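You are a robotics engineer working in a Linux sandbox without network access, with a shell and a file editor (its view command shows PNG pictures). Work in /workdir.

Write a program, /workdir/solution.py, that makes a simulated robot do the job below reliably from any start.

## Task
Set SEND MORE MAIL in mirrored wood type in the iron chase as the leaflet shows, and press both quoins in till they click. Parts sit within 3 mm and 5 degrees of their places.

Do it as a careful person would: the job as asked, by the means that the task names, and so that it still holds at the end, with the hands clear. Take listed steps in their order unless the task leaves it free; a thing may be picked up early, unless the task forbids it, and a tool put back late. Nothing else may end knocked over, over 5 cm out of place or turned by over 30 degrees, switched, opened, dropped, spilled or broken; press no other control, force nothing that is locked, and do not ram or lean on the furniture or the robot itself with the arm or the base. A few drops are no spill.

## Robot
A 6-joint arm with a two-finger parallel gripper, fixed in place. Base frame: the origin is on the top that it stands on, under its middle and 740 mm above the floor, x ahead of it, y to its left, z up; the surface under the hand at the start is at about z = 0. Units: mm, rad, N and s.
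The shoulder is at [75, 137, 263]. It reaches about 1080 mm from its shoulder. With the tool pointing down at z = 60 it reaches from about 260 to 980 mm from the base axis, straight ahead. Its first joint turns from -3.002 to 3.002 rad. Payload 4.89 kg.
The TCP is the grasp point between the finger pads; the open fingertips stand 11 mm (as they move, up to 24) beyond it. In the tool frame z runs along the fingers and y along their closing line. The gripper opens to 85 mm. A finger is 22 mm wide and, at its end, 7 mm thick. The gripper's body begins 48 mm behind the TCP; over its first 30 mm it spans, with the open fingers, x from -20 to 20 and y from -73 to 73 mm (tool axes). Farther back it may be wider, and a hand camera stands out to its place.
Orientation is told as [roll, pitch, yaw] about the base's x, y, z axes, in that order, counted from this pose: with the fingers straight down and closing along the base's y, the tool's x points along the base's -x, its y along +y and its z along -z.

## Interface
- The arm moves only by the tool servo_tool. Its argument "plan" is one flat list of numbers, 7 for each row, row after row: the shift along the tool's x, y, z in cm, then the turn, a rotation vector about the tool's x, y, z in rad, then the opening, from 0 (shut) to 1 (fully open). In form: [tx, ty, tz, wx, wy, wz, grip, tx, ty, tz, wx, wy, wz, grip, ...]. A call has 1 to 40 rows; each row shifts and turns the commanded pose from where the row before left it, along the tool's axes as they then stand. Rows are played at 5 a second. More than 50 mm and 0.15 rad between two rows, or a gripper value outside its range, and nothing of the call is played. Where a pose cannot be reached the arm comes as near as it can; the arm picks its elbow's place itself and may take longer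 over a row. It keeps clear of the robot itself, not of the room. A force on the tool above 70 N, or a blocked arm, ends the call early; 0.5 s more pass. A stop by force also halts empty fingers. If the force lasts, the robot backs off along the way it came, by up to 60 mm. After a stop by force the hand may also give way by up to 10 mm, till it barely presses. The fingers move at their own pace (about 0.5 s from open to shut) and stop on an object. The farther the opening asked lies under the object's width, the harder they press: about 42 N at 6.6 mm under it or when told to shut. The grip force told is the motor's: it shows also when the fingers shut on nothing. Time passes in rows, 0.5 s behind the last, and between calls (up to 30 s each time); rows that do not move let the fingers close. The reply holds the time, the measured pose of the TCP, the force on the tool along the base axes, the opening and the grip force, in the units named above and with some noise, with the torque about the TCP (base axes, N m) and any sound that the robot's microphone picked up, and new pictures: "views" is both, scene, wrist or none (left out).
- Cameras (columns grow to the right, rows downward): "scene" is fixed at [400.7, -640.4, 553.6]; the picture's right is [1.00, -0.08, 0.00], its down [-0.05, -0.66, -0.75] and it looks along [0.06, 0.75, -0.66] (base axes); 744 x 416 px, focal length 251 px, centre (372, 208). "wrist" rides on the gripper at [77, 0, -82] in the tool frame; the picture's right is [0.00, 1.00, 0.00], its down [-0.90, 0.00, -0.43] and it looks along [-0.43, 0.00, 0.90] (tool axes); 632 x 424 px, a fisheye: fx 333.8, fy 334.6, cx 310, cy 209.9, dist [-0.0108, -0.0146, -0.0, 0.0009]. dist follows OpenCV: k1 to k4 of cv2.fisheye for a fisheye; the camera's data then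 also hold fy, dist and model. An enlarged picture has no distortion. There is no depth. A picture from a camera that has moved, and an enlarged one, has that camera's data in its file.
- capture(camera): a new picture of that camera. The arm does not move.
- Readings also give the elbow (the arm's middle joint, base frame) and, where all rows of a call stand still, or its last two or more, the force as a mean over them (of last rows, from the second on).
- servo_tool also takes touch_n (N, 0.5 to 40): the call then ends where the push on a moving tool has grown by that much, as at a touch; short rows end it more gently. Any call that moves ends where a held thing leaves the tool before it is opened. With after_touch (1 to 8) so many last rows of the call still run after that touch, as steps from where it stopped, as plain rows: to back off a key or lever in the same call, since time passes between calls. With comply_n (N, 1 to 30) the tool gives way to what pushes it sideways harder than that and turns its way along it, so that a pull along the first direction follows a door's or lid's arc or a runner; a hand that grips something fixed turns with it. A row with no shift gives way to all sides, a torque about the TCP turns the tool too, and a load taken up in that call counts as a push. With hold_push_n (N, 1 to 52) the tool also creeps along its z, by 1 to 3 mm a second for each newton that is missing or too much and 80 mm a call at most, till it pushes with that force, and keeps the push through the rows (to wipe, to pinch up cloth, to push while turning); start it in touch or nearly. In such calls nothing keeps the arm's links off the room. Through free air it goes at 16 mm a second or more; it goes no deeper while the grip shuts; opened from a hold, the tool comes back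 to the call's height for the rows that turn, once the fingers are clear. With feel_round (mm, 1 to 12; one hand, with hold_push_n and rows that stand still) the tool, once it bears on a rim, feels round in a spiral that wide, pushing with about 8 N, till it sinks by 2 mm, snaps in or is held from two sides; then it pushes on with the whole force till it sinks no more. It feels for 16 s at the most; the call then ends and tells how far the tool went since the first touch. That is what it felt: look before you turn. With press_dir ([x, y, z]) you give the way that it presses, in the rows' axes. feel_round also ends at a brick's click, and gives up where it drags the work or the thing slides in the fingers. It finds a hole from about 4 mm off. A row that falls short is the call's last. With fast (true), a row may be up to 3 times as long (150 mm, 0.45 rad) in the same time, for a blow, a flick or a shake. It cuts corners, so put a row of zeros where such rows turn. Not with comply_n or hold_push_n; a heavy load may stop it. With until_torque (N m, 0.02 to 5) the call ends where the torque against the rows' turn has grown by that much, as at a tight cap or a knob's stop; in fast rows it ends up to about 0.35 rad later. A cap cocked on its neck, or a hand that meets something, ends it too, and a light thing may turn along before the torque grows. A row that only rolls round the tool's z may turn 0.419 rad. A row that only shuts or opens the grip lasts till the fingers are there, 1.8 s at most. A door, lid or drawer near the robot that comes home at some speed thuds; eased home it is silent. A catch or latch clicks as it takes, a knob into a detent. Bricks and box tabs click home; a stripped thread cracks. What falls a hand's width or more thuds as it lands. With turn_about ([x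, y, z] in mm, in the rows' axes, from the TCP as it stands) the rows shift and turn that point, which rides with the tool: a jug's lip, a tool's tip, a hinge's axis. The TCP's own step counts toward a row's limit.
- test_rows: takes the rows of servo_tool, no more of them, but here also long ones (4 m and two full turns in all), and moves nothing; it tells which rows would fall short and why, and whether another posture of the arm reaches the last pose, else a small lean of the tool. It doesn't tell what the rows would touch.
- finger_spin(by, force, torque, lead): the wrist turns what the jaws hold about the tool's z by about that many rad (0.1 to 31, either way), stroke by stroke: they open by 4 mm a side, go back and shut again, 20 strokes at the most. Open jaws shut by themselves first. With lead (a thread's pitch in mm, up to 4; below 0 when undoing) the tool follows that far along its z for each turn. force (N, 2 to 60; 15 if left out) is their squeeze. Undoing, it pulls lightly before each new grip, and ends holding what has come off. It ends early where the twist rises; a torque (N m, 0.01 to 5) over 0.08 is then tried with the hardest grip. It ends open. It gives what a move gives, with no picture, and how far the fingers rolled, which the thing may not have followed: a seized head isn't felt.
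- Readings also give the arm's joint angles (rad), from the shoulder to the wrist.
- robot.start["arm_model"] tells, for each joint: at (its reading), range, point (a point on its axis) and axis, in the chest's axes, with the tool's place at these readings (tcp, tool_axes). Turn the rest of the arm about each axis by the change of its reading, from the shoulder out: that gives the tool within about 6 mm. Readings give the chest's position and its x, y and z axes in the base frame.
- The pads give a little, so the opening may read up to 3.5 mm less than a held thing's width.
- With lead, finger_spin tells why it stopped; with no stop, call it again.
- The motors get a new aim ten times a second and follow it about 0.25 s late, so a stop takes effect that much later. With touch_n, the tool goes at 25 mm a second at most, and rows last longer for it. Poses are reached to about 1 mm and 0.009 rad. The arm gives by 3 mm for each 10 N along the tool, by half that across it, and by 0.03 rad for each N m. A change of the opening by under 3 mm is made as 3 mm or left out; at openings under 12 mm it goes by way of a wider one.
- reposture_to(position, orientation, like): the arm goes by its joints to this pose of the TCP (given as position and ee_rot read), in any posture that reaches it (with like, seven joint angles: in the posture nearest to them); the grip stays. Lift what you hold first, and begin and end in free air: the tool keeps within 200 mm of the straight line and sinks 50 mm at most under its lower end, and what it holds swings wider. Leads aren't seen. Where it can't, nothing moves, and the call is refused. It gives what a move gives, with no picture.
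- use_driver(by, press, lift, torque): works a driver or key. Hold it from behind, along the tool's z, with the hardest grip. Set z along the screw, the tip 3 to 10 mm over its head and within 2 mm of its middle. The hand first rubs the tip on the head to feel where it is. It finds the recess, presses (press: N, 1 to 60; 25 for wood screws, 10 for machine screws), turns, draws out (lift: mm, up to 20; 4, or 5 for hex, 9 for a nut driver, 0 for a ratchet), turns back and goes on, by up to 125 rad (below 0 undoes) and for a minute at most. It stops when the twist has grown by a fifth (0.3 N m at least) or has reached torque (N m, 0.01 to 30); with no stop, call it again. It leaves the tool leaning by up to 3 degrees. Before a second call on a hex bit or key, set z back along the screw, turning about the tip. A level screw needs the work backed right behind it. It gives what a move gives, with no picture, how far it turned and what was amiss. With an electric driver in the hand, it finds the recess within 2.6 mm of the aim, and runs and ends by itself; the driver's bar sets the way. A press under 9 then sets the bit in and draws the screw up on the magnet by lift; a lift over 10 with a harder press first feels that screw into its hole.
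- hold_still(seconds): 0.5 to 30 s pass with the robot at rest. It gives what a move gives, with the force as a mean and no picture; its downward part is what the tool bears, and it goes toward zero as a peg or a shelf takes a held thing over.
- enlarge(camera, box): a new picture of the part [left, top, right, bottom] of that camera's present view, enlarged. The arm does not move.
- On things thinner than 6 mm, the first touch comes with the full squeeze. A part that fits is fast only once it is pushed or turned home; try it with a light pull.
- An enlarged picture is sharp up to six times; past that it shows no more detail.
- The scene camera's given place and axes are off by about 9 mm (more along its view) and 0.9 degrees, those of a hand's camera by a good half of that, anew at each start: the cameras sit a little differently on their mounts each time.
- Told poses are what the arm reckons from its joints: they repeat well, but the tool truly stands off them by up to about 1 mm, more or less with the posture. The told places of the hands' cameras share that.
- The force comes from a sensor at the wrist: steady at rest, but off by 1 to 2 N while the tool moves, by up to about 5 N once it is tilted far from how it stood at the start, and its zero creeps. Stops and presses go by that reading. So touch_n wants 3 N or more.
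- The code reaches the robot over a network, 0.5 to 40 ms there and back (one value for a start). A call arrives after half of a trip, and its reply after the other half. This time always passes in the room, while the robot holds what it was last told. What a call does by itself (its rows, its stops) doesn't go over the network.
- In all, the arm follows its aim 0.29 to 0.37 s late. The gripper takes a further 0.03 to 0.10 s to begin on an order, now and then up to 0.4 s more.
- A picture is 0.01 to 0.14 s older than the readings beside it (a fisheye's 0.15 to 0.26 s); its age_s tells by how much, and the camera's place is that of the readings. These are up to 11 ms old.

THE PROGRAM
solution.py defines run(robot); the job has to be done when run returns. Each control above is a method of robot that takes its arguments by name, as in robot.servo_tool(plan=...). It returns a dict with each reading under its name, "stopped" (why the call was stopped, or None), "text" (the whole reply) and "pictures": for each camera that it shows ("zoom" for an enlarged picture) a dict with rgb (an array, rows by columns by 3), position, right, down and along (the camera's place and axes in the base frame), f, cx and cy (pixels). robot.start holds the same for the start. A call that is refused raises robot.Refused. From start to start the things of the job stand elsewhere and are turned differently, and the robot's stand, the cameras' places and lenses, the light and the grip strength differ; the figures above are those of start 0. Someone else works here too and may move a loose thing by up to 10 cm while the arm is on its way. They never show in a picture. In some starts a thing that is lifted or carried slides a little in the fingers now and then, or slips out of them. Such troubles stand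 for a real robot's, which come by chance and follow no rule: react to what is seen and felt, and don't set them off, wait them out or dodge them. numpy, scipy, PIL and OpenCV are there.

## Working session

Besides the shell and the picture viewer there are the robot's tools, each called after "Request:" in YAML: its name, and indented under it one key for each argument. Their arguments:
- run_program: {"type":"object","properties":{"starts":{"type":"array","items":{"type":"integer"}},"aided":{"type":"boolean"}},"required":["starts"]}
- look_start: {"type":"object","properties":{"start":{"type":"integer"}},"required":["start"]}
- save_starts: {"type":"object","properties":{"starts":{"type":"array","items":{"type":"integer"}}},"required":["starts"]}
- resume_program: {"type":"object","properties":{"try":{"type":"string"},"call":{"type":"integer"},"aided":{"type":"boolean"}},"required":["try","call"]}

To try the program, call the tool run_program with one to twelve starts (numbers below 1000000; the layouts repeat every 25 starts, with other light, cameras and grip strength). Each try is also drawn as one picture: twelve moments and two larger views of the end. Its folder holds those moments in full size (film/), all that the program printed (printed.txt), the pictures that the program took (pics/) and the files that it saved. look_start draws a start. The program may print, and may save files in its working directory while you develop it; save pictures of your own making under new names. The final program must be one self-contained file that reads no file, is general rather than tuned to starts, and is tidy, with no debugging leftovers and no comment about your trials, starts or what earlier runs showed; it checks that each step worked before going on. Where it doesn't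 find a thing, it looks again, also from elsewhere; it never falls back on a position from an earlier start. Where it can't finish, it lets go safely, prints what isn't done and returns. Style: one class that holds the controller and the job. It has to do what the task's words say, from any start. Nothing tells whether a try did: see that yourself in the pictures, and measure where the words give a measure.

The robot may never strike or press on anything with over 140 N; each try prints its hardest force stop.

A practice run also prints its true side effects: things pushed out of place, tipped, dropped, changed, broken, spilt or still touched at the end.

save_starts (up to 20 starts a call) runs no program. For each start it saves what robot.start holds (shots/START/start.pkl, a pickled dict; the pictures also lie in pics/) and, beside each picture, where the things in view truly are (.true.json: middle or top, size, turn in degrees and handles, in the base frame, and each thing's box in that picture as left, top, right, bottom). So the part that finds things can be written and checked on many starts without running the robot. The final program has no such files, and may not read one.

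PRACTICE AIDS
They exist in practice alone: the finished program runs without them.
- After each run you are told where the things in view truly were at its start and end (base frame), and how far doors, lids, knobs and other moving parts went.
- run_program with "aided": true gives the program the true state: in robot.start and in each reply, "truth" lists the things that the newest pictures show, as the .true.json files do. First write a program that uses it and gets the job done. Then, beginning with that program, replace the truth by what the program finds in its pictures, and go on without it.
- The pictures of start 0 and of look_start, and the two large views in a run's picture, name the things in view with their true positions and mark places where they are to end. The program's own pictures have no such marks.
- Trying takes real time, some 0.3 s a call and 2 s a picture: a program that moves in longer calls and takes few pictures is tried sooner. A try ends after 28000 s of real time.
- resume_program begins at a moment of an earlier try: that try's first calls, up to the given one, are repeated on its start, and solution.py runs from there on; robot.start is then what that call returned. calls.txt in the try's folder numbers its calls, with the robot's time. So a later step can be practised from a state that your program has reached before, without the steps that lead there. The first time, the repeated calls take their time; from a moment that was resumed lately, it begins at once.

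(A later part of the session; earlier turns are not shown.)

```bash
cd /workdir && cmp solution.py final_v2.py && echo restored; grep -v "^   #" runs/060_start70/log.txt | awk '{ if (match($0,/\[[0-9]+/)) n=substr($0,RSTART+1,RLENGTH-1)+0; if (n>=600) print }' | sed 's/  */ /g; s/\[ /[/g' | cut -c1-200 | head -120
```

```text
restored
[605] check 0 S [-1.2 0.4] 0.8
[605] check 1 E [-1.3 0.8] 0.82
[605] check 2 N [-1.2 0.8] 0.83
[605] check 3 D [-1.1 0.4] 0.84
[605] check 4 reglet [-1.6 1.2] 0.88
[605] check 5 M [-0.8 0. ] 0.81
[605] check 6 O [-1.2 0.3] 0.88
[605] check 7 R [-1.2 -0. ] 0.81
[605] check 8 E [-1. 0.] 0.76
[605] check 9 reglet [-1.6 0. ] 0.9
[605] check 10 M [-0.8 0. ] 0.78
[605] check 11 A [-0.9 0. ] 0.88
[605] check 12 I [-0.8 0. ] 0.78
[605] check 13 L [-1.2 0. ] 0.82
[605] check 14 spacer [-1.2 2.4] 0.94
[605] FILL 15 side strip
[605] grip side strip at [163.1 -206.9 8. ] up [0. 0. 1.] yaw -51.1 q 0.86 (array([-45.5, 0. , 0. , 5.5]), 0.0, np.float64(31.0), None) 0.1s
[607] note side strip at [163.4 -206.7 8. ] up [0. 0. 1.] yaw -51.7 q 0.97
[625] short -0.2
[627] INSPECT side strip off [-0.6 0.1 0. ] yaw 0.0 q 0.99
[627] FILL 16 foot strip
[627] grip foot strip at [422.4 -166.5 8. ] up [0. 0. 1.] yaw -85.9 q 0.80 (array([-23.1, 0. , 0. , -27.3]), 0.0, np.float64(31.0), None) 0.0s
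[629] note foot strip at [422.7 -167. 8. ] up [0. 0. 1.] yaw -86.1 q 0.98
[646] short None
[651] short -0.4
[651] FILL 17 quoin
[651] grip quoin at [370.8 15.1 9. ] up [0. 1. 0.] yaw 167.2 q 0.88 (array([-42.4, -10.5, -5.9, -29.1]), np.float64(0.20943951023931956), np.float64(50.0), array([175. , -192.6, 26.5])) 0.9s
[653] note quoin at [371.4 14.9 9. ] up [0. 1. 0.] yaw 167.2 q 0.86
[658] TROUBLE the quoin slipped out of the fingers
[659] FILL 17 quoin
[693] STUDY quoin at [370.8 14.9 9. ] up [0. 1. 0.] yaw 166.9 q 0.91 -> quoin at [371.5 14.9 9. ] up [0. 1. 0.] yaw 167.5 q 0.86 False 
[693] note quoin at [371.5 14.9 9. ] up [0. 1. 0.] yaw 167.5 q 0.86
[693] grip quoin at [371.5 14.9 9. ] up [0. 1. 0.] yaw 167.5 q 0.86 (array([-42.2, -10.5, -5.9, -29.3]), np.float64(0.20943951023931956), np.float64(50.0), array([175. , -192.6, 26.5])) 0.8s
[695] note quoin at [371.5 14.9 9. ] up [0. 1. 0.] yaw 167.2 q 0.87
[701] TROUBLE the arm was stopped on its way: stopped in row 8: the held thing left the tool; the commanded pose is now the measured one
[702] FILL 17 quoin
[725] STUDY quoin at [290.8 -70.2 9. ] up [0. 1. 0.] yaw 162.7 q 0.89 -> quoin at [291.4 -70.7 9. ] up [-0. 1. -0.] yaw 163.6 q 0.86 False 
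[725] note quoin at [291.4 -70.7 9. ] up [-0. 1. -0.] yaw 163.6 q 0.86
[725] grip quoin at [291.4 -70.7 9. ] up [-0. 1. -0.] yaw 163.6 q 0.86 (array([-46.2, 0. , 0. , -29.8]), np.float64(6.524138696361081e-14), np.float64(50.0), array([174.6, -193.6, 24.8])) 0.7s
[727] note quoin at [291.4 -71.2 9. ] up [-0. 1. -0.] yaw 163.3 q 0.86
[737] note quoin at [174.7 -192.3 9. ] up [0. 1. -0.] yaw 157.3 q 0.00
[738] grip quoin at [174.7 -192.3 9. ] up [0. 1. -0.] yaw 157.3 q 0.00 (array([-55.2, 33.4, 19.3, -26.6]), np.float64(0.9075712110370513), np.float64(50.0), array([162.5, -205. , 24.6])) 0.2s
[740] note quoin at [174.1 -193.4 9. ] up [0. 1. -0.] yaw 157.3 q 0.80
[750] note quoin at [174.4 -192.8 7. ] up [-0. 0. 1.] yaw 135.2 q 0.00
[751] grip quoin at [174.4 -192.8 7. ] up [-0. 0. 1.] yaw 135.2 q 0.00 (array([-45.5, 0. , 0. , 89.3]), 0.0, np.float64(32.0), None) 0.0s
[753] note quoin at [173.7 -192.1 7. ] up [-0. 0. 1.] yaw 135.2 q 0.66
[767] INSPECT quoin off [-1. -0. 0.] yaw 0.3 q 0.72
[767] FILL 18 quoin
[767] grip quoin at [314.3 184.3 9. ] up [0. 1. 0.] yaw -40.1 q 0.67 None 1.4s
[767] DRAG [316.1 178.5 37.3] [0. -12. 0.] [-43.5 -34.2 -45.3 43.7]
[773] note quoin at [314.4 177.3 9. ] up [0. 1. 0.] yaw -40.1 q 0.67
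[774] note quoin at [314.6 176.2 9. ] up [0. 1. 0.] yaw -40.1 q 0.43
[774] grip quoin at [314.6 176.2 9. ] up [0. 1. 0.] yaw -40.1 q 0.43 None 1.0s
[774] DRAG [306.7 175.3 42.7] [-8.5 -8.5 0. ] [-73.3 -28. -18.2 88. ]
[780] note quoin at [305.9 168. 9. ] up [0. 1. 0.] yaw -40.1 q 0.43
[781] TROUBLE the quoin is no longer where it was
[782] FILL 18 quoin
[811] STUDY quoin at [314.5 176.9 9. ] up [0. 1. 0.] yaw -40.1 q 0.66 -> quoin at [302.1 204.2 85. ] up [-0.2 0.1 -1. ] yaw -178.8 q 0.56 True 
[839] STUDY quoin at [383.9 -294.1 15. ] up [0. 0. -1.] yaw 7.9 q 0.29 -> None None None
[854] STUDY quoin at [90.2 160. 15. ] up [0. 0. -1.] yaw -90.0 q 0.41 -> None None None
[919] STUDY quoin at [356. -111.3 15. ] up [0. 0. -1.] yaw -28.9 q 0.29 -> None None None
[944] INSPECT quoin off [3.2 7.2 0. ] yaw 0.0 q 0.21
[975] STUDY quoin at [314.7 175.4 9. ] up [0. 1. 0.] yaw -41.0 q 0.69 -> quoin at [294.9 204.1 100.3] up [0.1 -0.1 -1. ] yaw 1.1 q 0.58 True 
[995] STUDY quoin at [-11.4 -93.9 21. ] up [0. 0. -1.] yaw 4.2 q 0.34 -> quoin at [-45.9 -87.7 8.9] up [-0.2 -0. -1. ] yaw -4.0 q 0.37 True TRUE blank spa [-41.3 -32.7 14. ] yaw -0 tilt 0 size [14.0, 
[1025] STUDY quoin at [27.5 207.9 15. ] up [0. 0. -1.] yaw -12.4 q 0.39 -> None None None
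[1097] STUDY quoin at [328. 65.6 15. ] up [0. 0. -1.] yaw 26.6 q 0.51 -> None None None
[1125] INSPECT quoin off [1.6 6.9 0. ] yaw 0.0 q 0.22
[1137] note foot strip at [468.5 183.2 8. ] up [0. 0. 1.] yaw 65.6 q 0.76
[1152] STUDY quoin at [314.4 175.8 9. ] up [0. 1. 0.] yaw -39.8 q 0.67 -> quoin at [288.7 204.6 107.8] up [0.1 0. -1. ] yaw 0.8 q 0.41 True 
[1204] STUDY quoin at [134.3 154. 15. ] up [0. 0. -1.] yaw 13.6 q 0.26 -> None None None
[1246] STUDY quoin at [347. -245.1 15. ] up [0. 0. -1.] yaw -35.9 q 0.26 -> None None None
[1285] STUDY quoin at [213.7 -110.1 15. ] up [0. 0. -1.] yaw -14.7 q 0.53 -> None None None
[1300] STUDY quoin at [327.3 65.2 15. ] up [0. 0. -1.] yaw 29.8 q 0.57 -> None None None
[1338] TROUBLE the foot strip is no longer where it was
[1339] FILL 18 quoin
[1341] INSPECT quoin off [12.8 8. 0. ] yaw -2.3 q 0.13
[1362] STUDY quoin at [94.7 163. 15. ] up [0. 0. -1.] yaw -90.0 q 0.43 -> None None None
[1392] STUDY quoin at [314.7 176.7 9. ] up [0. 1. 0.] yaw -39.8 q 0.83 -> quoin at [304.4 203.9 82.1] up [0.2 -0.1 -1. ] yaw -0.3 q 0.60 True 
[1426] STUDY quoin at [-476.4 -84.2 15. ] up [0. 0. -1.] yaw -58.9 q 0.39 -> None None None
[1437] STUDY quoin at [-76.1 156.9 15. ] up [0. 0. -1.] yaw -20.6 q 0.53 -> None None None
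```

View /workdir/runs/060_start70/film.png

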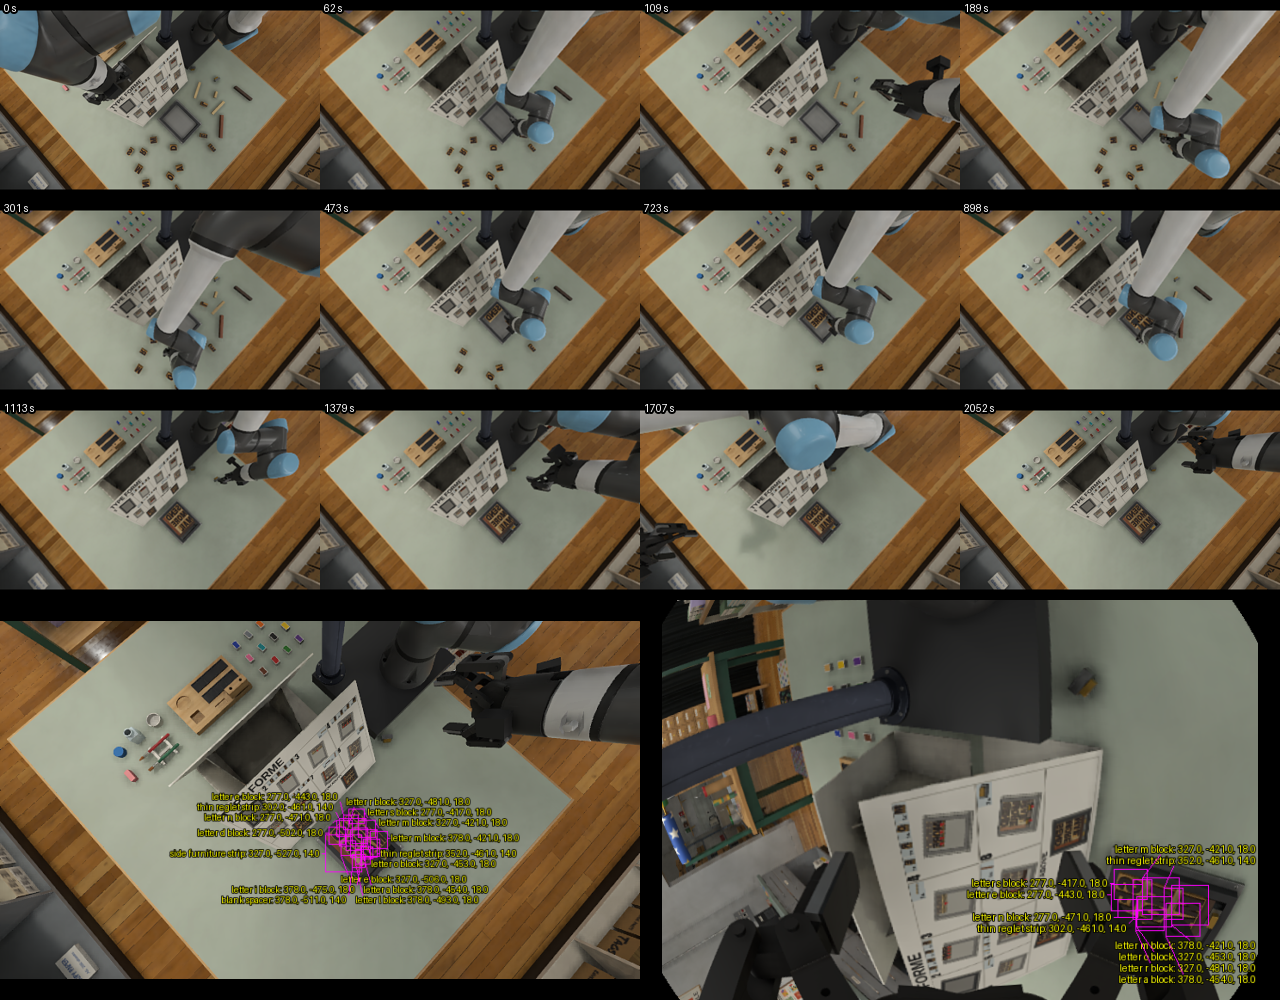

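```bash
cd /workdir && cat src/40_survey.py
```

```text
    # ------------------------------------------------------------------ looking

    def view_from(self, picture, on_hand=True):
        told = Rotation.from_matrix(np.array([picture["right"], picture["down"], picture["along"]]).T).as_matrix()
        view = Record(rgb=picture["rgb"].astype(np.float32), told=(np.array(picture["position"], float), told),
                      fx=picture["f"], fy=picture.get("fy", picture["f"]), cx=picture["cx"], cy=picture["cy"],
                      dist=picture.get("dist"), free=np.ones(picture["rgb"].shape[:2], bool))
        view = remounted(view, self.mount * on_hand)
        if on_hand:
            position, axes = self.measured()
            view.free = clear_of_hand(view, position, axes, self.reading["opening"])
            if view.dist is not None:
                self.lens = Record(**{**vars(view), "told": ((view.told[0] - position) @ axes, axes.T @ told)})
        if self.tint is not None:
            view.tint = table_tint(view, self.tint)
        return view

    def look(self):
        return self.view_from(self.robot.capture(camera="wrist")["pictures"]["wrist"])

    def zoom(self, points, margin):
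        """An enlarged view from the hand camera of some points and a margin round them."""
        position, axes = self.measured()
        lens = remounted(self.lens, self.mount)
        ring = margin * heading(np.arange(8) * PI / 4)
        pixels = project(lens, ((points[:, None] + ring).reshape(-1, 3) - position) @ axes)
        shape = np.array(lens.free.shape[::-1])
        size = np.clip(np.ptp(pixels, axis=0).max(), 70, shape).astype(int)
        corner = np.clip((pixels.min(axis=0) + pixels.max(axis=0) - size) / 2, 0, shape - size).astype(int)
        reply = self.robot.enlarge(camera="wrist", box=[*corner.tolist(), *(corner + size).tolist()])
        return self.view_from(reply["pictures"]["zoom"])

    def in_sight(self, eyes, points):
        """Whether the lines from eyes to points pass the leaflet stands and the robot's foot."""
        steps = np.linspace(0.17, 1, 24)[:, None] ** 2
        samples = points[..., None, :] + steps * (eyes - points)[..., None, :]
        distances = [self.stand_distance(samples)] + [box_distance(samples, *box) for box in ROBOT_FOOT]
        return np.min(distances, axis=(0, -1)) > 5

    def vantages(self, target, distance, way=-UP):
        """Poses from which the hand camera sees a target, those that look the given way and lie near first."""
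        grid = np.array(list(product((-0.75, -0.5, -0.25, 0, 0.25, 0.5, 0.75, 1.0), (-0.6, -0.3, 0, 0.3, 0.6),
                                     np.linspace(-2.6, 2.6, 14))))
        axes = axes_at(np.column_stack([np.full(len(grid), bearing_of(target)), grid]))
        sight = axes @ [-np.sin(CAMERA_TILT - 0.2), 0, np.cos(CAMERA_TILT - 0.2)]
        eyes = target - distance * sight
        positions = eyes - axes @ CAMERA_PLACE
        good = (self.slack(positions, axes) > 12) & self.in_sight(eyes, np.broadcast_to(target, eyes.shape))
        effort = np.abs(posture(positions, axes).angles - posture(self.position, self.axes).angles).sum(axis=1)
        cost = np.arccos(np.clip(sight @ way, -1, 1)) + 0.05 * effort + 0.1 * np.abs(grid[:, :2]).sum(axis=1)
        return [(positions[k], axes[k]) for k in np.argsort(cost) if good[k]]

    # ------------------------------------------------------------------ finding the chase and the leaflet

    def find_chase(self):
        """Looks for the chase from afar, and makes sure of it from above. Returns that view."""
        pictures = self.robot.start["pictures"]
        views = [self.view_from(pictures["scene"], on_hand=False), self.view_from(pictures["wrist"])]
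        self.move(np.r_[self.position[:2], max(self.position[2], SURVEY_HEIGHT)])
        for bearing in (0.0, -0.8, 0.8, -1.5, 1.5, 0.0):
            guesses = [guess for view in views
                       for guess in chase_candidates(view, (350, 0), 2000, 4, np.arange(0, PI, PI / 30))[:2]]
            for score, centre, yaw in sorted(guesses, key=lambda guess: -guess[0]):
                if score < 0.1 or not 280 < np.linalg.norm(centre) < 1000:
                    continue
                view = self.look_from_above(centre)
                for _, centre, yaw in chase_candidates(view, centre, 440, 2, yaw + np.linspace(-0.3, 0.3, 13))[:1]:
                    match = match_chase(view, Record(centre=centre, axes=spin(yaw)))
                    if match.score > 0.6:
                        self.chase = Record(centre=match.centre * [1, 1, 0], axes=match.axes)
                        return view
            views = [self.look_from_above(620 * heading(bearing))]
        raise RuntimeError("the chase was not found")

    def look_from_above(self, centre):
        """A view of a place on the table, from above anything that stands there."""
        radius = np.clip(np.linalg.norm(centre[:2]), 400, 720)
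        self.travel(radius * unit(centre * [1, 1, 0]) + SURVEY_HEIGHT * UP, tool_axes(-centre))
        return self.look()

    def find_leaflet(self, view):
        """Finds the leaflet, and turns the chase's frame so that its y points there."""
        views = [view]
        poses = list(product(np.arange(-120, 121, 8), np.arange(112, 250, 6),
                             np.add.outer([0, PI], np.arange(-0.3, 0.31, 0.03)).ravel()))
        for attempt in range(4):
            behind = fit_stand(views, self.chase, poses)[1].axes[:, 1] * (-1) ** (attempt // 2)
            position = self.chase.centre + (220 - 60 * (attempt % 2)) * behind + 520 * UP
            position[:2] *= np.clip(np.linalg.norm(position[:2]), 380, 700) / np.linalg.norm(position[:2])
            choices = np.array([tool_axes(spin(angle) @ -behind) for angle in (0, 0.5, -0.5, 1, -1)])
            self.travel(position, choices[self.slack(np.tile(position, (5, 1)), choices).clip(max=20).argmax()])
            views.append(self.look())
            score, stand = fit_stand(views[-2:], self.chase, poses)
            if score > 0.3:
                if dot(stand.centre - self.chase.centre, self.chase.axes[:, 1]) < 0:
                    self.chase.axes = self.chase.axes @ spin(PI)
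                self.stands = [stand, self.rear_stand()]
                return
        raise RuntimeError("the leaflet was not found")

    def rear_stand(self):
        return Record(centre=self.in_chase(0, REAR_STAND_FOOT, 0), axes=self.chase.axes @ spin(PI))

    def look_at_stand(self, stand):
        """Corrects a stand's place from views of its face. Returns whether it was found."""
        poses = list(product(np.arange(-80, 81, 8), np.arange(-60, 61, 6), np.arange(-0.15, 0.16, 0.03)))
        outline = stand.centre + corners([STAND_HALF_WIDTH, 0, 0]) @ stand.axes.T
        outline[::2] += stand.axes @ [0, STAND_LEAN, STAND_HEIGHT]
        lens = remounted(self.lens, self.mount)
        for distance in (480, 420, 540):
            choices = self.vantages(stand.centre + stand.axes @ [0, 30, 100], distance)
            choices = [(position, axes) for position, axes in choices
                       if dot(position + axes @ CAMERA_PLACE - stand.centre, stand.axes[:, 1]) < 100
                       and is_seen(lens, project(lens, (outline - position) @ axes)).all()]
            if self.travel_to_any(choices):
                score, found = fit_stand([self.look()], stand, poses)
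                if score > 0.5:
                    stand.centre, stand.axes = found.centre, found.axes
                    return True
        return False

    def stand_grips(self, stand, shift):
        """Poses above a stand's top edge from which the hand can take it along by a shift."""
        along, slope = stand.axes[:, 0], stand.axes @ STAND_SLOPE
        edge = stand.centre + stand.axes @ [0, STAND_LEAN, STAND_HEIGHT]
        choices = [(edge + aside * along + HOVER * slope, np.column_stack([x, np.cross(x, slope), -slope]))
                   for aside, x in product((0, 50, -50, 100, -100, 150, -150), (along, -along))]
        return [(position, axes) for position, axes in choices if self.slack(
            position + np.outer(np.linspace(0, 1, 6), shift), np.tile(axes, (6, 1, 1)), 45.0).min() > 5]

    def slide_stand(self, stand, shift):
        """Takes a stand by its top edge, slides it over the table, and looks where it has got to."""
        self.opening, slope = 45.0, stand.axes @ STAND_SLOPE
        if not self.travel_to_any(self.stand_grips(stand, shift)):
            raise RuntimeError("the top of a leaflet stand cannot be reached")
        if not self.move(self.position - (HOVER - 4) * slope, step=5.0, touch_n=4.0):
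            self.set_opening(0.0)
            self.rest(2)
            start = self.measured()[0]
            self.move(self.position + shift, step=5.0, touch_n=20.0)
            stand.centre = stand.centre + (self.measured()[0] - start) * [1, 1, 0]
            self.set_opening(45.0)
        self.move(self.position + HOVER * slope, step=15.0)
        self.look_at_stand(stand)

    def shoulder_room(self, stand):
        """The room that a stand leaves the shoulder, wherever the hand may have to go."""
        base = posture(self.chase.centre, TOOL_DOWN).angles[0]
        housing = SHOULDER + HOUSING_ASIDE * heading(base + PI / 2 + np.linspace(-1.4, 0.6, 60))
        return stand_distance(housing, stand).min() - HOUSING_RADIUS

    def make_room(self):
        """Slides the stands aside where the arm's shoulder would push them."""
        for stand in self.stands:
            if stand is self.stands[0] or self.shoulder_room(stand) < 40:
                self.look_at_stand(stand)
            vars(stand).setdefault("home", stand.centre)
            for _ in range(3):
                if self.shoulder_room(stand) < 10:
                    shifts = np.outer(sorted(range(-150, 151, 2), key=abs), self.chase.axes[:, 0])
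                    self.slide_stand(stand, shifts[np.argmax([self.shoulder_room(moved(stand, shift)) > 16
                                                              for shift in shifts])])

    def put_stands_back(self):
        for stand in self.stands:
            for _ in range(3):
                shift = (getattr(stand, "home", stand.centre) - stand.centre) * [1, 1, 0]
                if np.linalg.norm(shift) > 15:
                    self.slide_stand(stand, shift)

    def calibrate(self):
        """Finds the chase's exact place by touch, and the camera's mount from views of the chase."""
        if self.slack(self.in_chase(0, 0, 120)[None], self.hand_across_lines()[None], 0.0)[0] < 30:
            self.make_room()
        base = posture(self.chase.centre, TOOL_DOWN).angles[0]
        leans = [(0, 0), (0.45, 0), (0, -0.4), (0, 0), (0, 0.4), (-0.4, 0), (0, 0)]
        self.opening = 0.0
        views, matches = [], []
        for lean, roll in zip(leans, np.linspace(-2.4, 2.4, 7)):
            axes = axes_at(np.r_[base, lean, roll])
            sight = axes @ [-np.sin(CAMERA_TILT - 0.2), 0, np.cos(CAMERA_TILT - 0.2)]
            places = self.chase.centre - np.outer([230, 270, 320, 380], sight) - axes @ CAMERA_PLACE
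            room = self.slack(places, np.tile(axes, (4, 1, 1))).clip(max=25)
            if room.max() > 10 and self.travel_to_any([(places[room.argmax()], axes)]):
                view = self.zoom(self.in_chase(0, 0, BED) + corners(np.r_[OUTER, 10]) @ self.chase.axes.T, 20)
                match = match_chase(view, self.chase)
                if match.score > 0.55:
                    views.append(view)
                    matches.append(match)
        if len(views) < 3:
            raise RuntimeError("the chase was not seen well enough")
        _, self.chase, _ = fit_mount(views, matches, self.chase, trust=0.001)
        self.feel_chase()
        if not hasattr(self.stands[1], "home"):
            self.stands[1] = self.rear_stand()
        self.mount, _, misfit = fit_mount(views, matches, self.chase, trust=3.0)
        if misfit > 1.0:
            raise RuntimeError("the camera and the fingers disagree about the chase")

    def feel_chase(self):
        """Corrects the chase's place by touching its bed and its walls."""
        axes = self.hand_across_lines()
        self.travel(self.in_chase(0, -30, BED + 38), axes)
        if not self.touch(-26 * UP):
            raise RuntimeError("the chase's bed was not felt")
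        self.table = self.chase.centre[2] = self.reading["position"][2] - tip_reach(0) - BED
        felt = []
        for x, y, way in ((50, -72, (1, 0)), (-50, -72, (-1, 0)), (0, -72, (0, -1)),
                          (50, 68, (1, 0)), (-50, 68, (-1, 0)), (0, 72, (0, 1))):
            way = self.chase.axes[:, :2] @ way
            self.move(self.in_chase(x, y, BED + 28))
            if not self.touch(13 * way):
                raise RuntimeError("a wall of the chase was not felt")
            felt.append(dot(self.measured()[0] - self.chase.centre, way))
            self.move(self.position - 4 * way)
        self.move(self.position + 60 * UP)
        near, far = (felt[0] - felt[1]) / 2, (felt[3] - felt[4]) / 2
        self.chase = Record(centre=self.in_chase((near + far) / 2, (felt[5] - felt[2]) / 2, 0),
                            axes=self.chase.axes @ spin((near - far) / 140))

    def hand_across_lines(self):
        """The upright hand that closes across the lines of type and has most room at the head of the chase."""
        choices = np.array([tool_axes(sign * self.chase.axes[:, 0]) for sign in (1, -1)])
        places = np.tile(self.in_chase(0, 75, 60), (2, 1))
        room = self.slack(places, choices, 0.0).clip(max=10)
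        return choices[np.argmax(room - np.abs(posture(places, choices).angles[:, 3]))]

    def get_bearings(self):
        """Finds the chase and the leaflet, and takes the table's tint from in front of the chase."""
        above = self.find_chase()
        self.find_leaflet(above)
        angles = np.linspace(PI, 2 * PI, 60)
        ring = self.chase.centre + np.concatenate([r * heading(angles) for r in (150, 180, 210)]) @ self.chase.axes.T
        pixels = project(above, ring)
        self.tint = np.median(tint_of(sample(cv2.blur(above.rgb, (5, 5)), pixels[is_seen(above, pixels)])), axis=0)

    # ------------------------------------------------------------------ finding the parts

    def find_parts(self):
        """Looks over the table till all the parts are known, or all of it is seen."""
        for view in self.table_views(self.chase.centre):
            for place, half in self.patches(view):
                self.examine(place, half)
            if not any(map(self.is_missing, KINDS.values())):
                return

    def is_missing(self, kind):
        """Whether fewer parts of a kind are known than the forme takes."""
        return sum(part.kind is kind for part in self.known()) < sum(slot.kind is kind for slot in SLOTS)

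    def check_surplus(self):
        """Looks closely at the parts of which more are known than the forme takes."""
        surplus = Counter(part.kind.name for part in self.known()) - Counter(slot.kind.name for slot in SLOTS)
        for part in [part for part in self.loose if part.kind.name in surplus]:
            if self.travel_to_any(self.vantages(part.centre, 150 + part.kind.radius)):
                self.look_again(part)

    def table_views(self, around):
        """Looks over the table view by view, beginning round a place."""
        spots = level_grid(self.in_chase(0, -20, 15), yaw_of(self.chase.axes), (1450, 900), 50).reshape(-1, 3)
        radius = np.linalg.norm(spots, axis=1)
        spots = spots[(radius > 170) & (radius < 1220) & (self.stand_distance(spots) > 15)]
        worth = np.exp(-np.linalg.norm(spots - around, axis=1) / 200)
        nearness = np.exp(-(np.linalg.norm(spots[:, None] - spots, axis=-1) / 200) ** 2)
        self.opening = FULL_OPENING
        for _ in range(24):
            if worth.max() < 0.015:
                return
            target = np.argmax(np.where(worth > 0, nearness @ worth, 0))
            worth[nearness[target] > 0.9] = 0
            if self.travel_to_any(self.vantages(spots[target], 430)):
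                view = self.look()
                yield view
                patches = spots[:, None] + 55 * heading(np.arange(4) * PI / 2)
                steep = np.linalg.norm((spots - view.position)[:, :2], axis=1) < 0.95 * view.position[2]
                worth[is_seen(view, project(view, patches)).all(axis=1) & steep
                      & self.in_sight(np.broadcast_to(view.position, spots.shape), spots)] = 0

    def shows(self, view, part):
        """Whether a view holds the whole of a part."""
        points = outline_of(part) + 4 * np.sign(part.kind.outline) * (np.abs(part.axes[2]) < 0.7) @ part.axes.T
        eyes = np.broadcast_to(view.position, points.shape)
        return is_seen(view, project(view, points)).all() and self.in_sight(eyes, points + 8 * UP).all()

    def patches(self, view, grey_too=False):
        """Forgets the loose parts that a view shows to be gone. Returns the middles and half sizes of the
        coloured patches in it that no known part accounts for."""
        height = view.position[2] - self.table
        canvas = make_canvas(view, np.r_[view.position[:2], self.table + 10], 2.8 * height, max(1.0, height / 240))
        coloured = canvas.matches["coloured"] > 0
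        for part in self.loose:
            if self.shows(view, part) and np.linalg.norm((part.centre - view.position)[:2]) < 1.1 * height:
                covered = silhouette(canvas, points_of(part), 0)
                if (coloured & covered).sum() < (0.08 if part.kind.name == "quoin" else 0.4) * covered.sum():
                    self.forget(part)
        new = self.searchable(canvas)
        for part in self.known():
            new &= ~silhouette(canvas, points_of(part), 3 + height / 120)
        masks = [coloured] + [(canvas.matches["grey"] > 0) & ~self.iron_on(canvas)] * grey_too
        return [patch for mask in masks for patch in blobs_of(canvas, mask & new)]

    def iron_on(self, canvas):
        """The places of a canvas that the chase's frame and the edge of its bed plate cover."""
        whole = np.concatenate([corners(np.r_[PLATE, BED]), corners(np.r_[OUTER, RIM])]).clip([-np.inf, -np.inf, 0])
        inside = corners(np.r_[INNER - 2, 0]) + RIM * UP
        whole, inside = (self.chase.centre + points @ self.chase.axes.T for points in (whole, inside))
        return silhouette(canvas, whole, 1.5) & ~silhouette(canvas, inside, 0.0)

    def searchable(self, canvas):
        """The places of a canvas where parts may lie: on the table and not behind the leaflet."""
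        span = (np.arange(len(canvas.seen)) * canvas.step)[4::8]
        points = canvas.corner + span[:, None] * [1, 0, 0] + span[:, None, None] * np.array([0, 1, 0])
        local = self.local(points)
        clear = self.in_sight(np.broadcast_to(canvas.eye, points.shape), points + 8 * UP)
        clear &= (local[..., 1] < 420) & (np.linalg.norm(local, axis=-1) < 680)
        clear &= np.linalg.norm((points - canvas.eye)[..., :2], axis=-1) < 1.4 * canvas.eye[2]
        in_chase = (np.abs(local[..., :2]) < PLATE + 12).all(axis=-1)
        clear, in_chase = (cv2.resize(mask.astype(np.uint8), canvas.seen.shape) > 0 for mask in (clear, in_chase))
        top = ((canvas.matches["table"] > 0.3) | in_chase) & clear
        _, labels, blobs, _ = cv2.connectedComponentsWithStats(cv2.erode(top.astype(np.uint8), np.ones((5, 5))))
        table = np.zeros(top.shape, np.uint8)
        if len(blobs) > 1:
            largest = labels == 1 + blobs[1:, 4].argmax()
            cv2.fillConvexPoly(table, cv2.convexHull(cv2.findNonZero(largest.astype(np.uint8))), 1)
        return clear & (table > 0) & ~(in_chase & (canvas.matches["dark"] > 0) & (canvas.matches["grey"] > -1))

    def close_up(self, place, reach):
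        """An enlarged view round a place, and its canvas without the chase's iron and the parts that are known."""
        view = self.zoom(place + corners([reach, reach, 0]), 32)
        canvas = make_canvas(view, place, 2 * reach + 90, FINE_STEP)
        iron = self.iron_on(canvas)
        canvas.matches["steel"][iron] = canvas.matches["steel"][iron].clip(max=0.25)
        near = [part for part in self.known() if np.linalg.norm(part.centre - place) < part.kind.radius + reach + 60]
        for part, found in [(part, refine_lying(canvas, part, 0.8)) for part in near]:
            if found.score > 0.4 * seen_area(canvas, found):
                erase(canvas, found)
        return view, canvas

    def floor_at(self, place):
        return self.table + BED * (np.abs(self.local(place)[:2]) < OUTER).all()

    def examine(self, place, half):
        """Identifies the parts that lie in a patch of the table as they were laid out."""
        view, canvas = self.close_up(place, half.max())
        for _ in range(3):
            part = identify(canvas, place, max(18.0, half.max() - 8), self.floor_at(place), KINDS.values(), usual_rests)
            if part is None or part.quality < 0.5:
                return
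            if self.shows(view, part) and not is_fragment(canvas, part):
                self.note(part)
            erase(canvas, part)

    def look_for(self, kind, around):
        """Searches for a part that may lie any way up, beginning round a place."""
        self.searches += 1
        if self.searches > 12:
            raise RuntimeError(f"the {kind.name} could not be recovered")
        studied = []
        for view in self.table_views(around):
            guesses, likeliest = [], [] if studied else [(np.r_[around[:2], self.table + 10], np.full(3, 40.0))]
            for place, half in likeliest + self.patches(view, grey_too=kind.name == "quoin"):
                canvas, floor = self.close_up(place, half.max())[1], self.floor_at(place)
                guess, other = (identify(canvas, place, max(18.0, half.max() - 8), floor, *choices)
                                for choices in (([kind], all_rests), (KINDS.values(), usual_rests)))
                if other and other.kind is not kind and other.quality > 0.7 and best_of([guess, other]) is other:
                    if not is_fragment(canvas, other) and (floor == self.table or self.is_missing(other.kind)):
                        self.note(other)
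                elif guess and guess.quality > 0.25 and not is_fragment(canvas, guess):
                    guesses.append(guess)
            for guess in sorted(guesses, key=lambda guess: -guess.score)[:3]:
                if all(np.linalg.norm(guess.centre - place) > 20 for place in studied):
                    studied.append(guess.centre)
                    if self.study(guess):
                        return
            studied.append(np.full(3, np.inf))

    def study(self, guess):
        """Finds how a part lies from views from three sides and from above. Returns whether it is there."""
        place, radius, canvases = np.r_[guess.centre[:2], self.table + 14], guess.kind.radius, []
        for side in [*heading(yaw_of(self.chase.axes) + np.radians([90, 210, 330])), 0 * UP]:
            if self.travel_to_any(self.vantages(place, 190 + radius, unit(0.5 * side - UP))):
                canvas = self.close_up(place, radius)[1]
                canvas.matches["pale"] = np.maximum(canvas.matches["pale"], canvas.matches["wood"].clip(max=0.0))
                canvases.append(canvas)
        part = fit_freely(canvases, place, guess.kind, self.floor_at(place)) if len(canvases) > 1 else None
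        self.on_study(canvases, guess, part)
        if part is None or part.quality < (0.65 if is_bare(part.kind, part.axes) else 0.35):
            return False
        if all(is_fragment(canvas, part) for canvas in canvases):
            return False
        part.studied = True
        self.note(part)
        return True

    def on_study(self, *arguments):
        pass

    def forget(self, part):
        self.loose = [other for other in self.loose if other is not part]

    def note(self, part):
        """Takes a part into the list of loose ones, in place of any that it overlaps."""
        inner = part.centre + 0.7 * np.vstack([part.kind.outline, np.zeros(3)]) @ part.axes.T
        self.loose = [other for other in self.loose if box_distance(inner, *boxes_of(other)[0]).min() > 0] + [part]
        self.spread.append(part.centre[:2])

    def lose(self, part, reason):
        """Gives up what is known of a part, so that it is looked for anew."""
        self.forget(part)
        self.lost = part
        raise RuntimeError(f"the {part.kind.name} {reason}")

    def look_again(self, part):
        """The part as it lies now, seen from close by."""
        view, on_end = self.zoom(points_of(part), 14), np.ptp(points_of(part)[:, 2]) > 60
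        canvas = make_canvas(view, part.centre, 2 * part.kind.radius + 70, FINE_STEP, view.axes if on_end else None)
        if part.kind.name in BLANKS:                    # in the hand's shadow, one wood passes for another
            material = BLANKS[part.kind.name][1]
            canvas.matches[material] = np.maximum(canvas.matches[material], canvas.matches["coloured"].clip(max=0.45))
        if on_end:                                      # from the side, it is hard to tell how far off it stands
            found = refine([canvas], part, [unit(np.cross(UP, part.centre - view.position))], [], reach=3.2)
        else:
            found = refine_lying(canvas, part, reach=3.2)
        if part.kind.face and part.axes[2, 2] > 0.9:
            found = reread(canvas, found)
        if found.score < 0.35 * seen_area(canvas, found) or np.linalg.norm(found.centre - part.centre) > 12:
            if not getattr(part, "studied", False):
                self.lose(part, "is no longer where it was")
            found = moved(part)
        found.studied = False
        self.forget(part)
        self.note(found)
        return found
```

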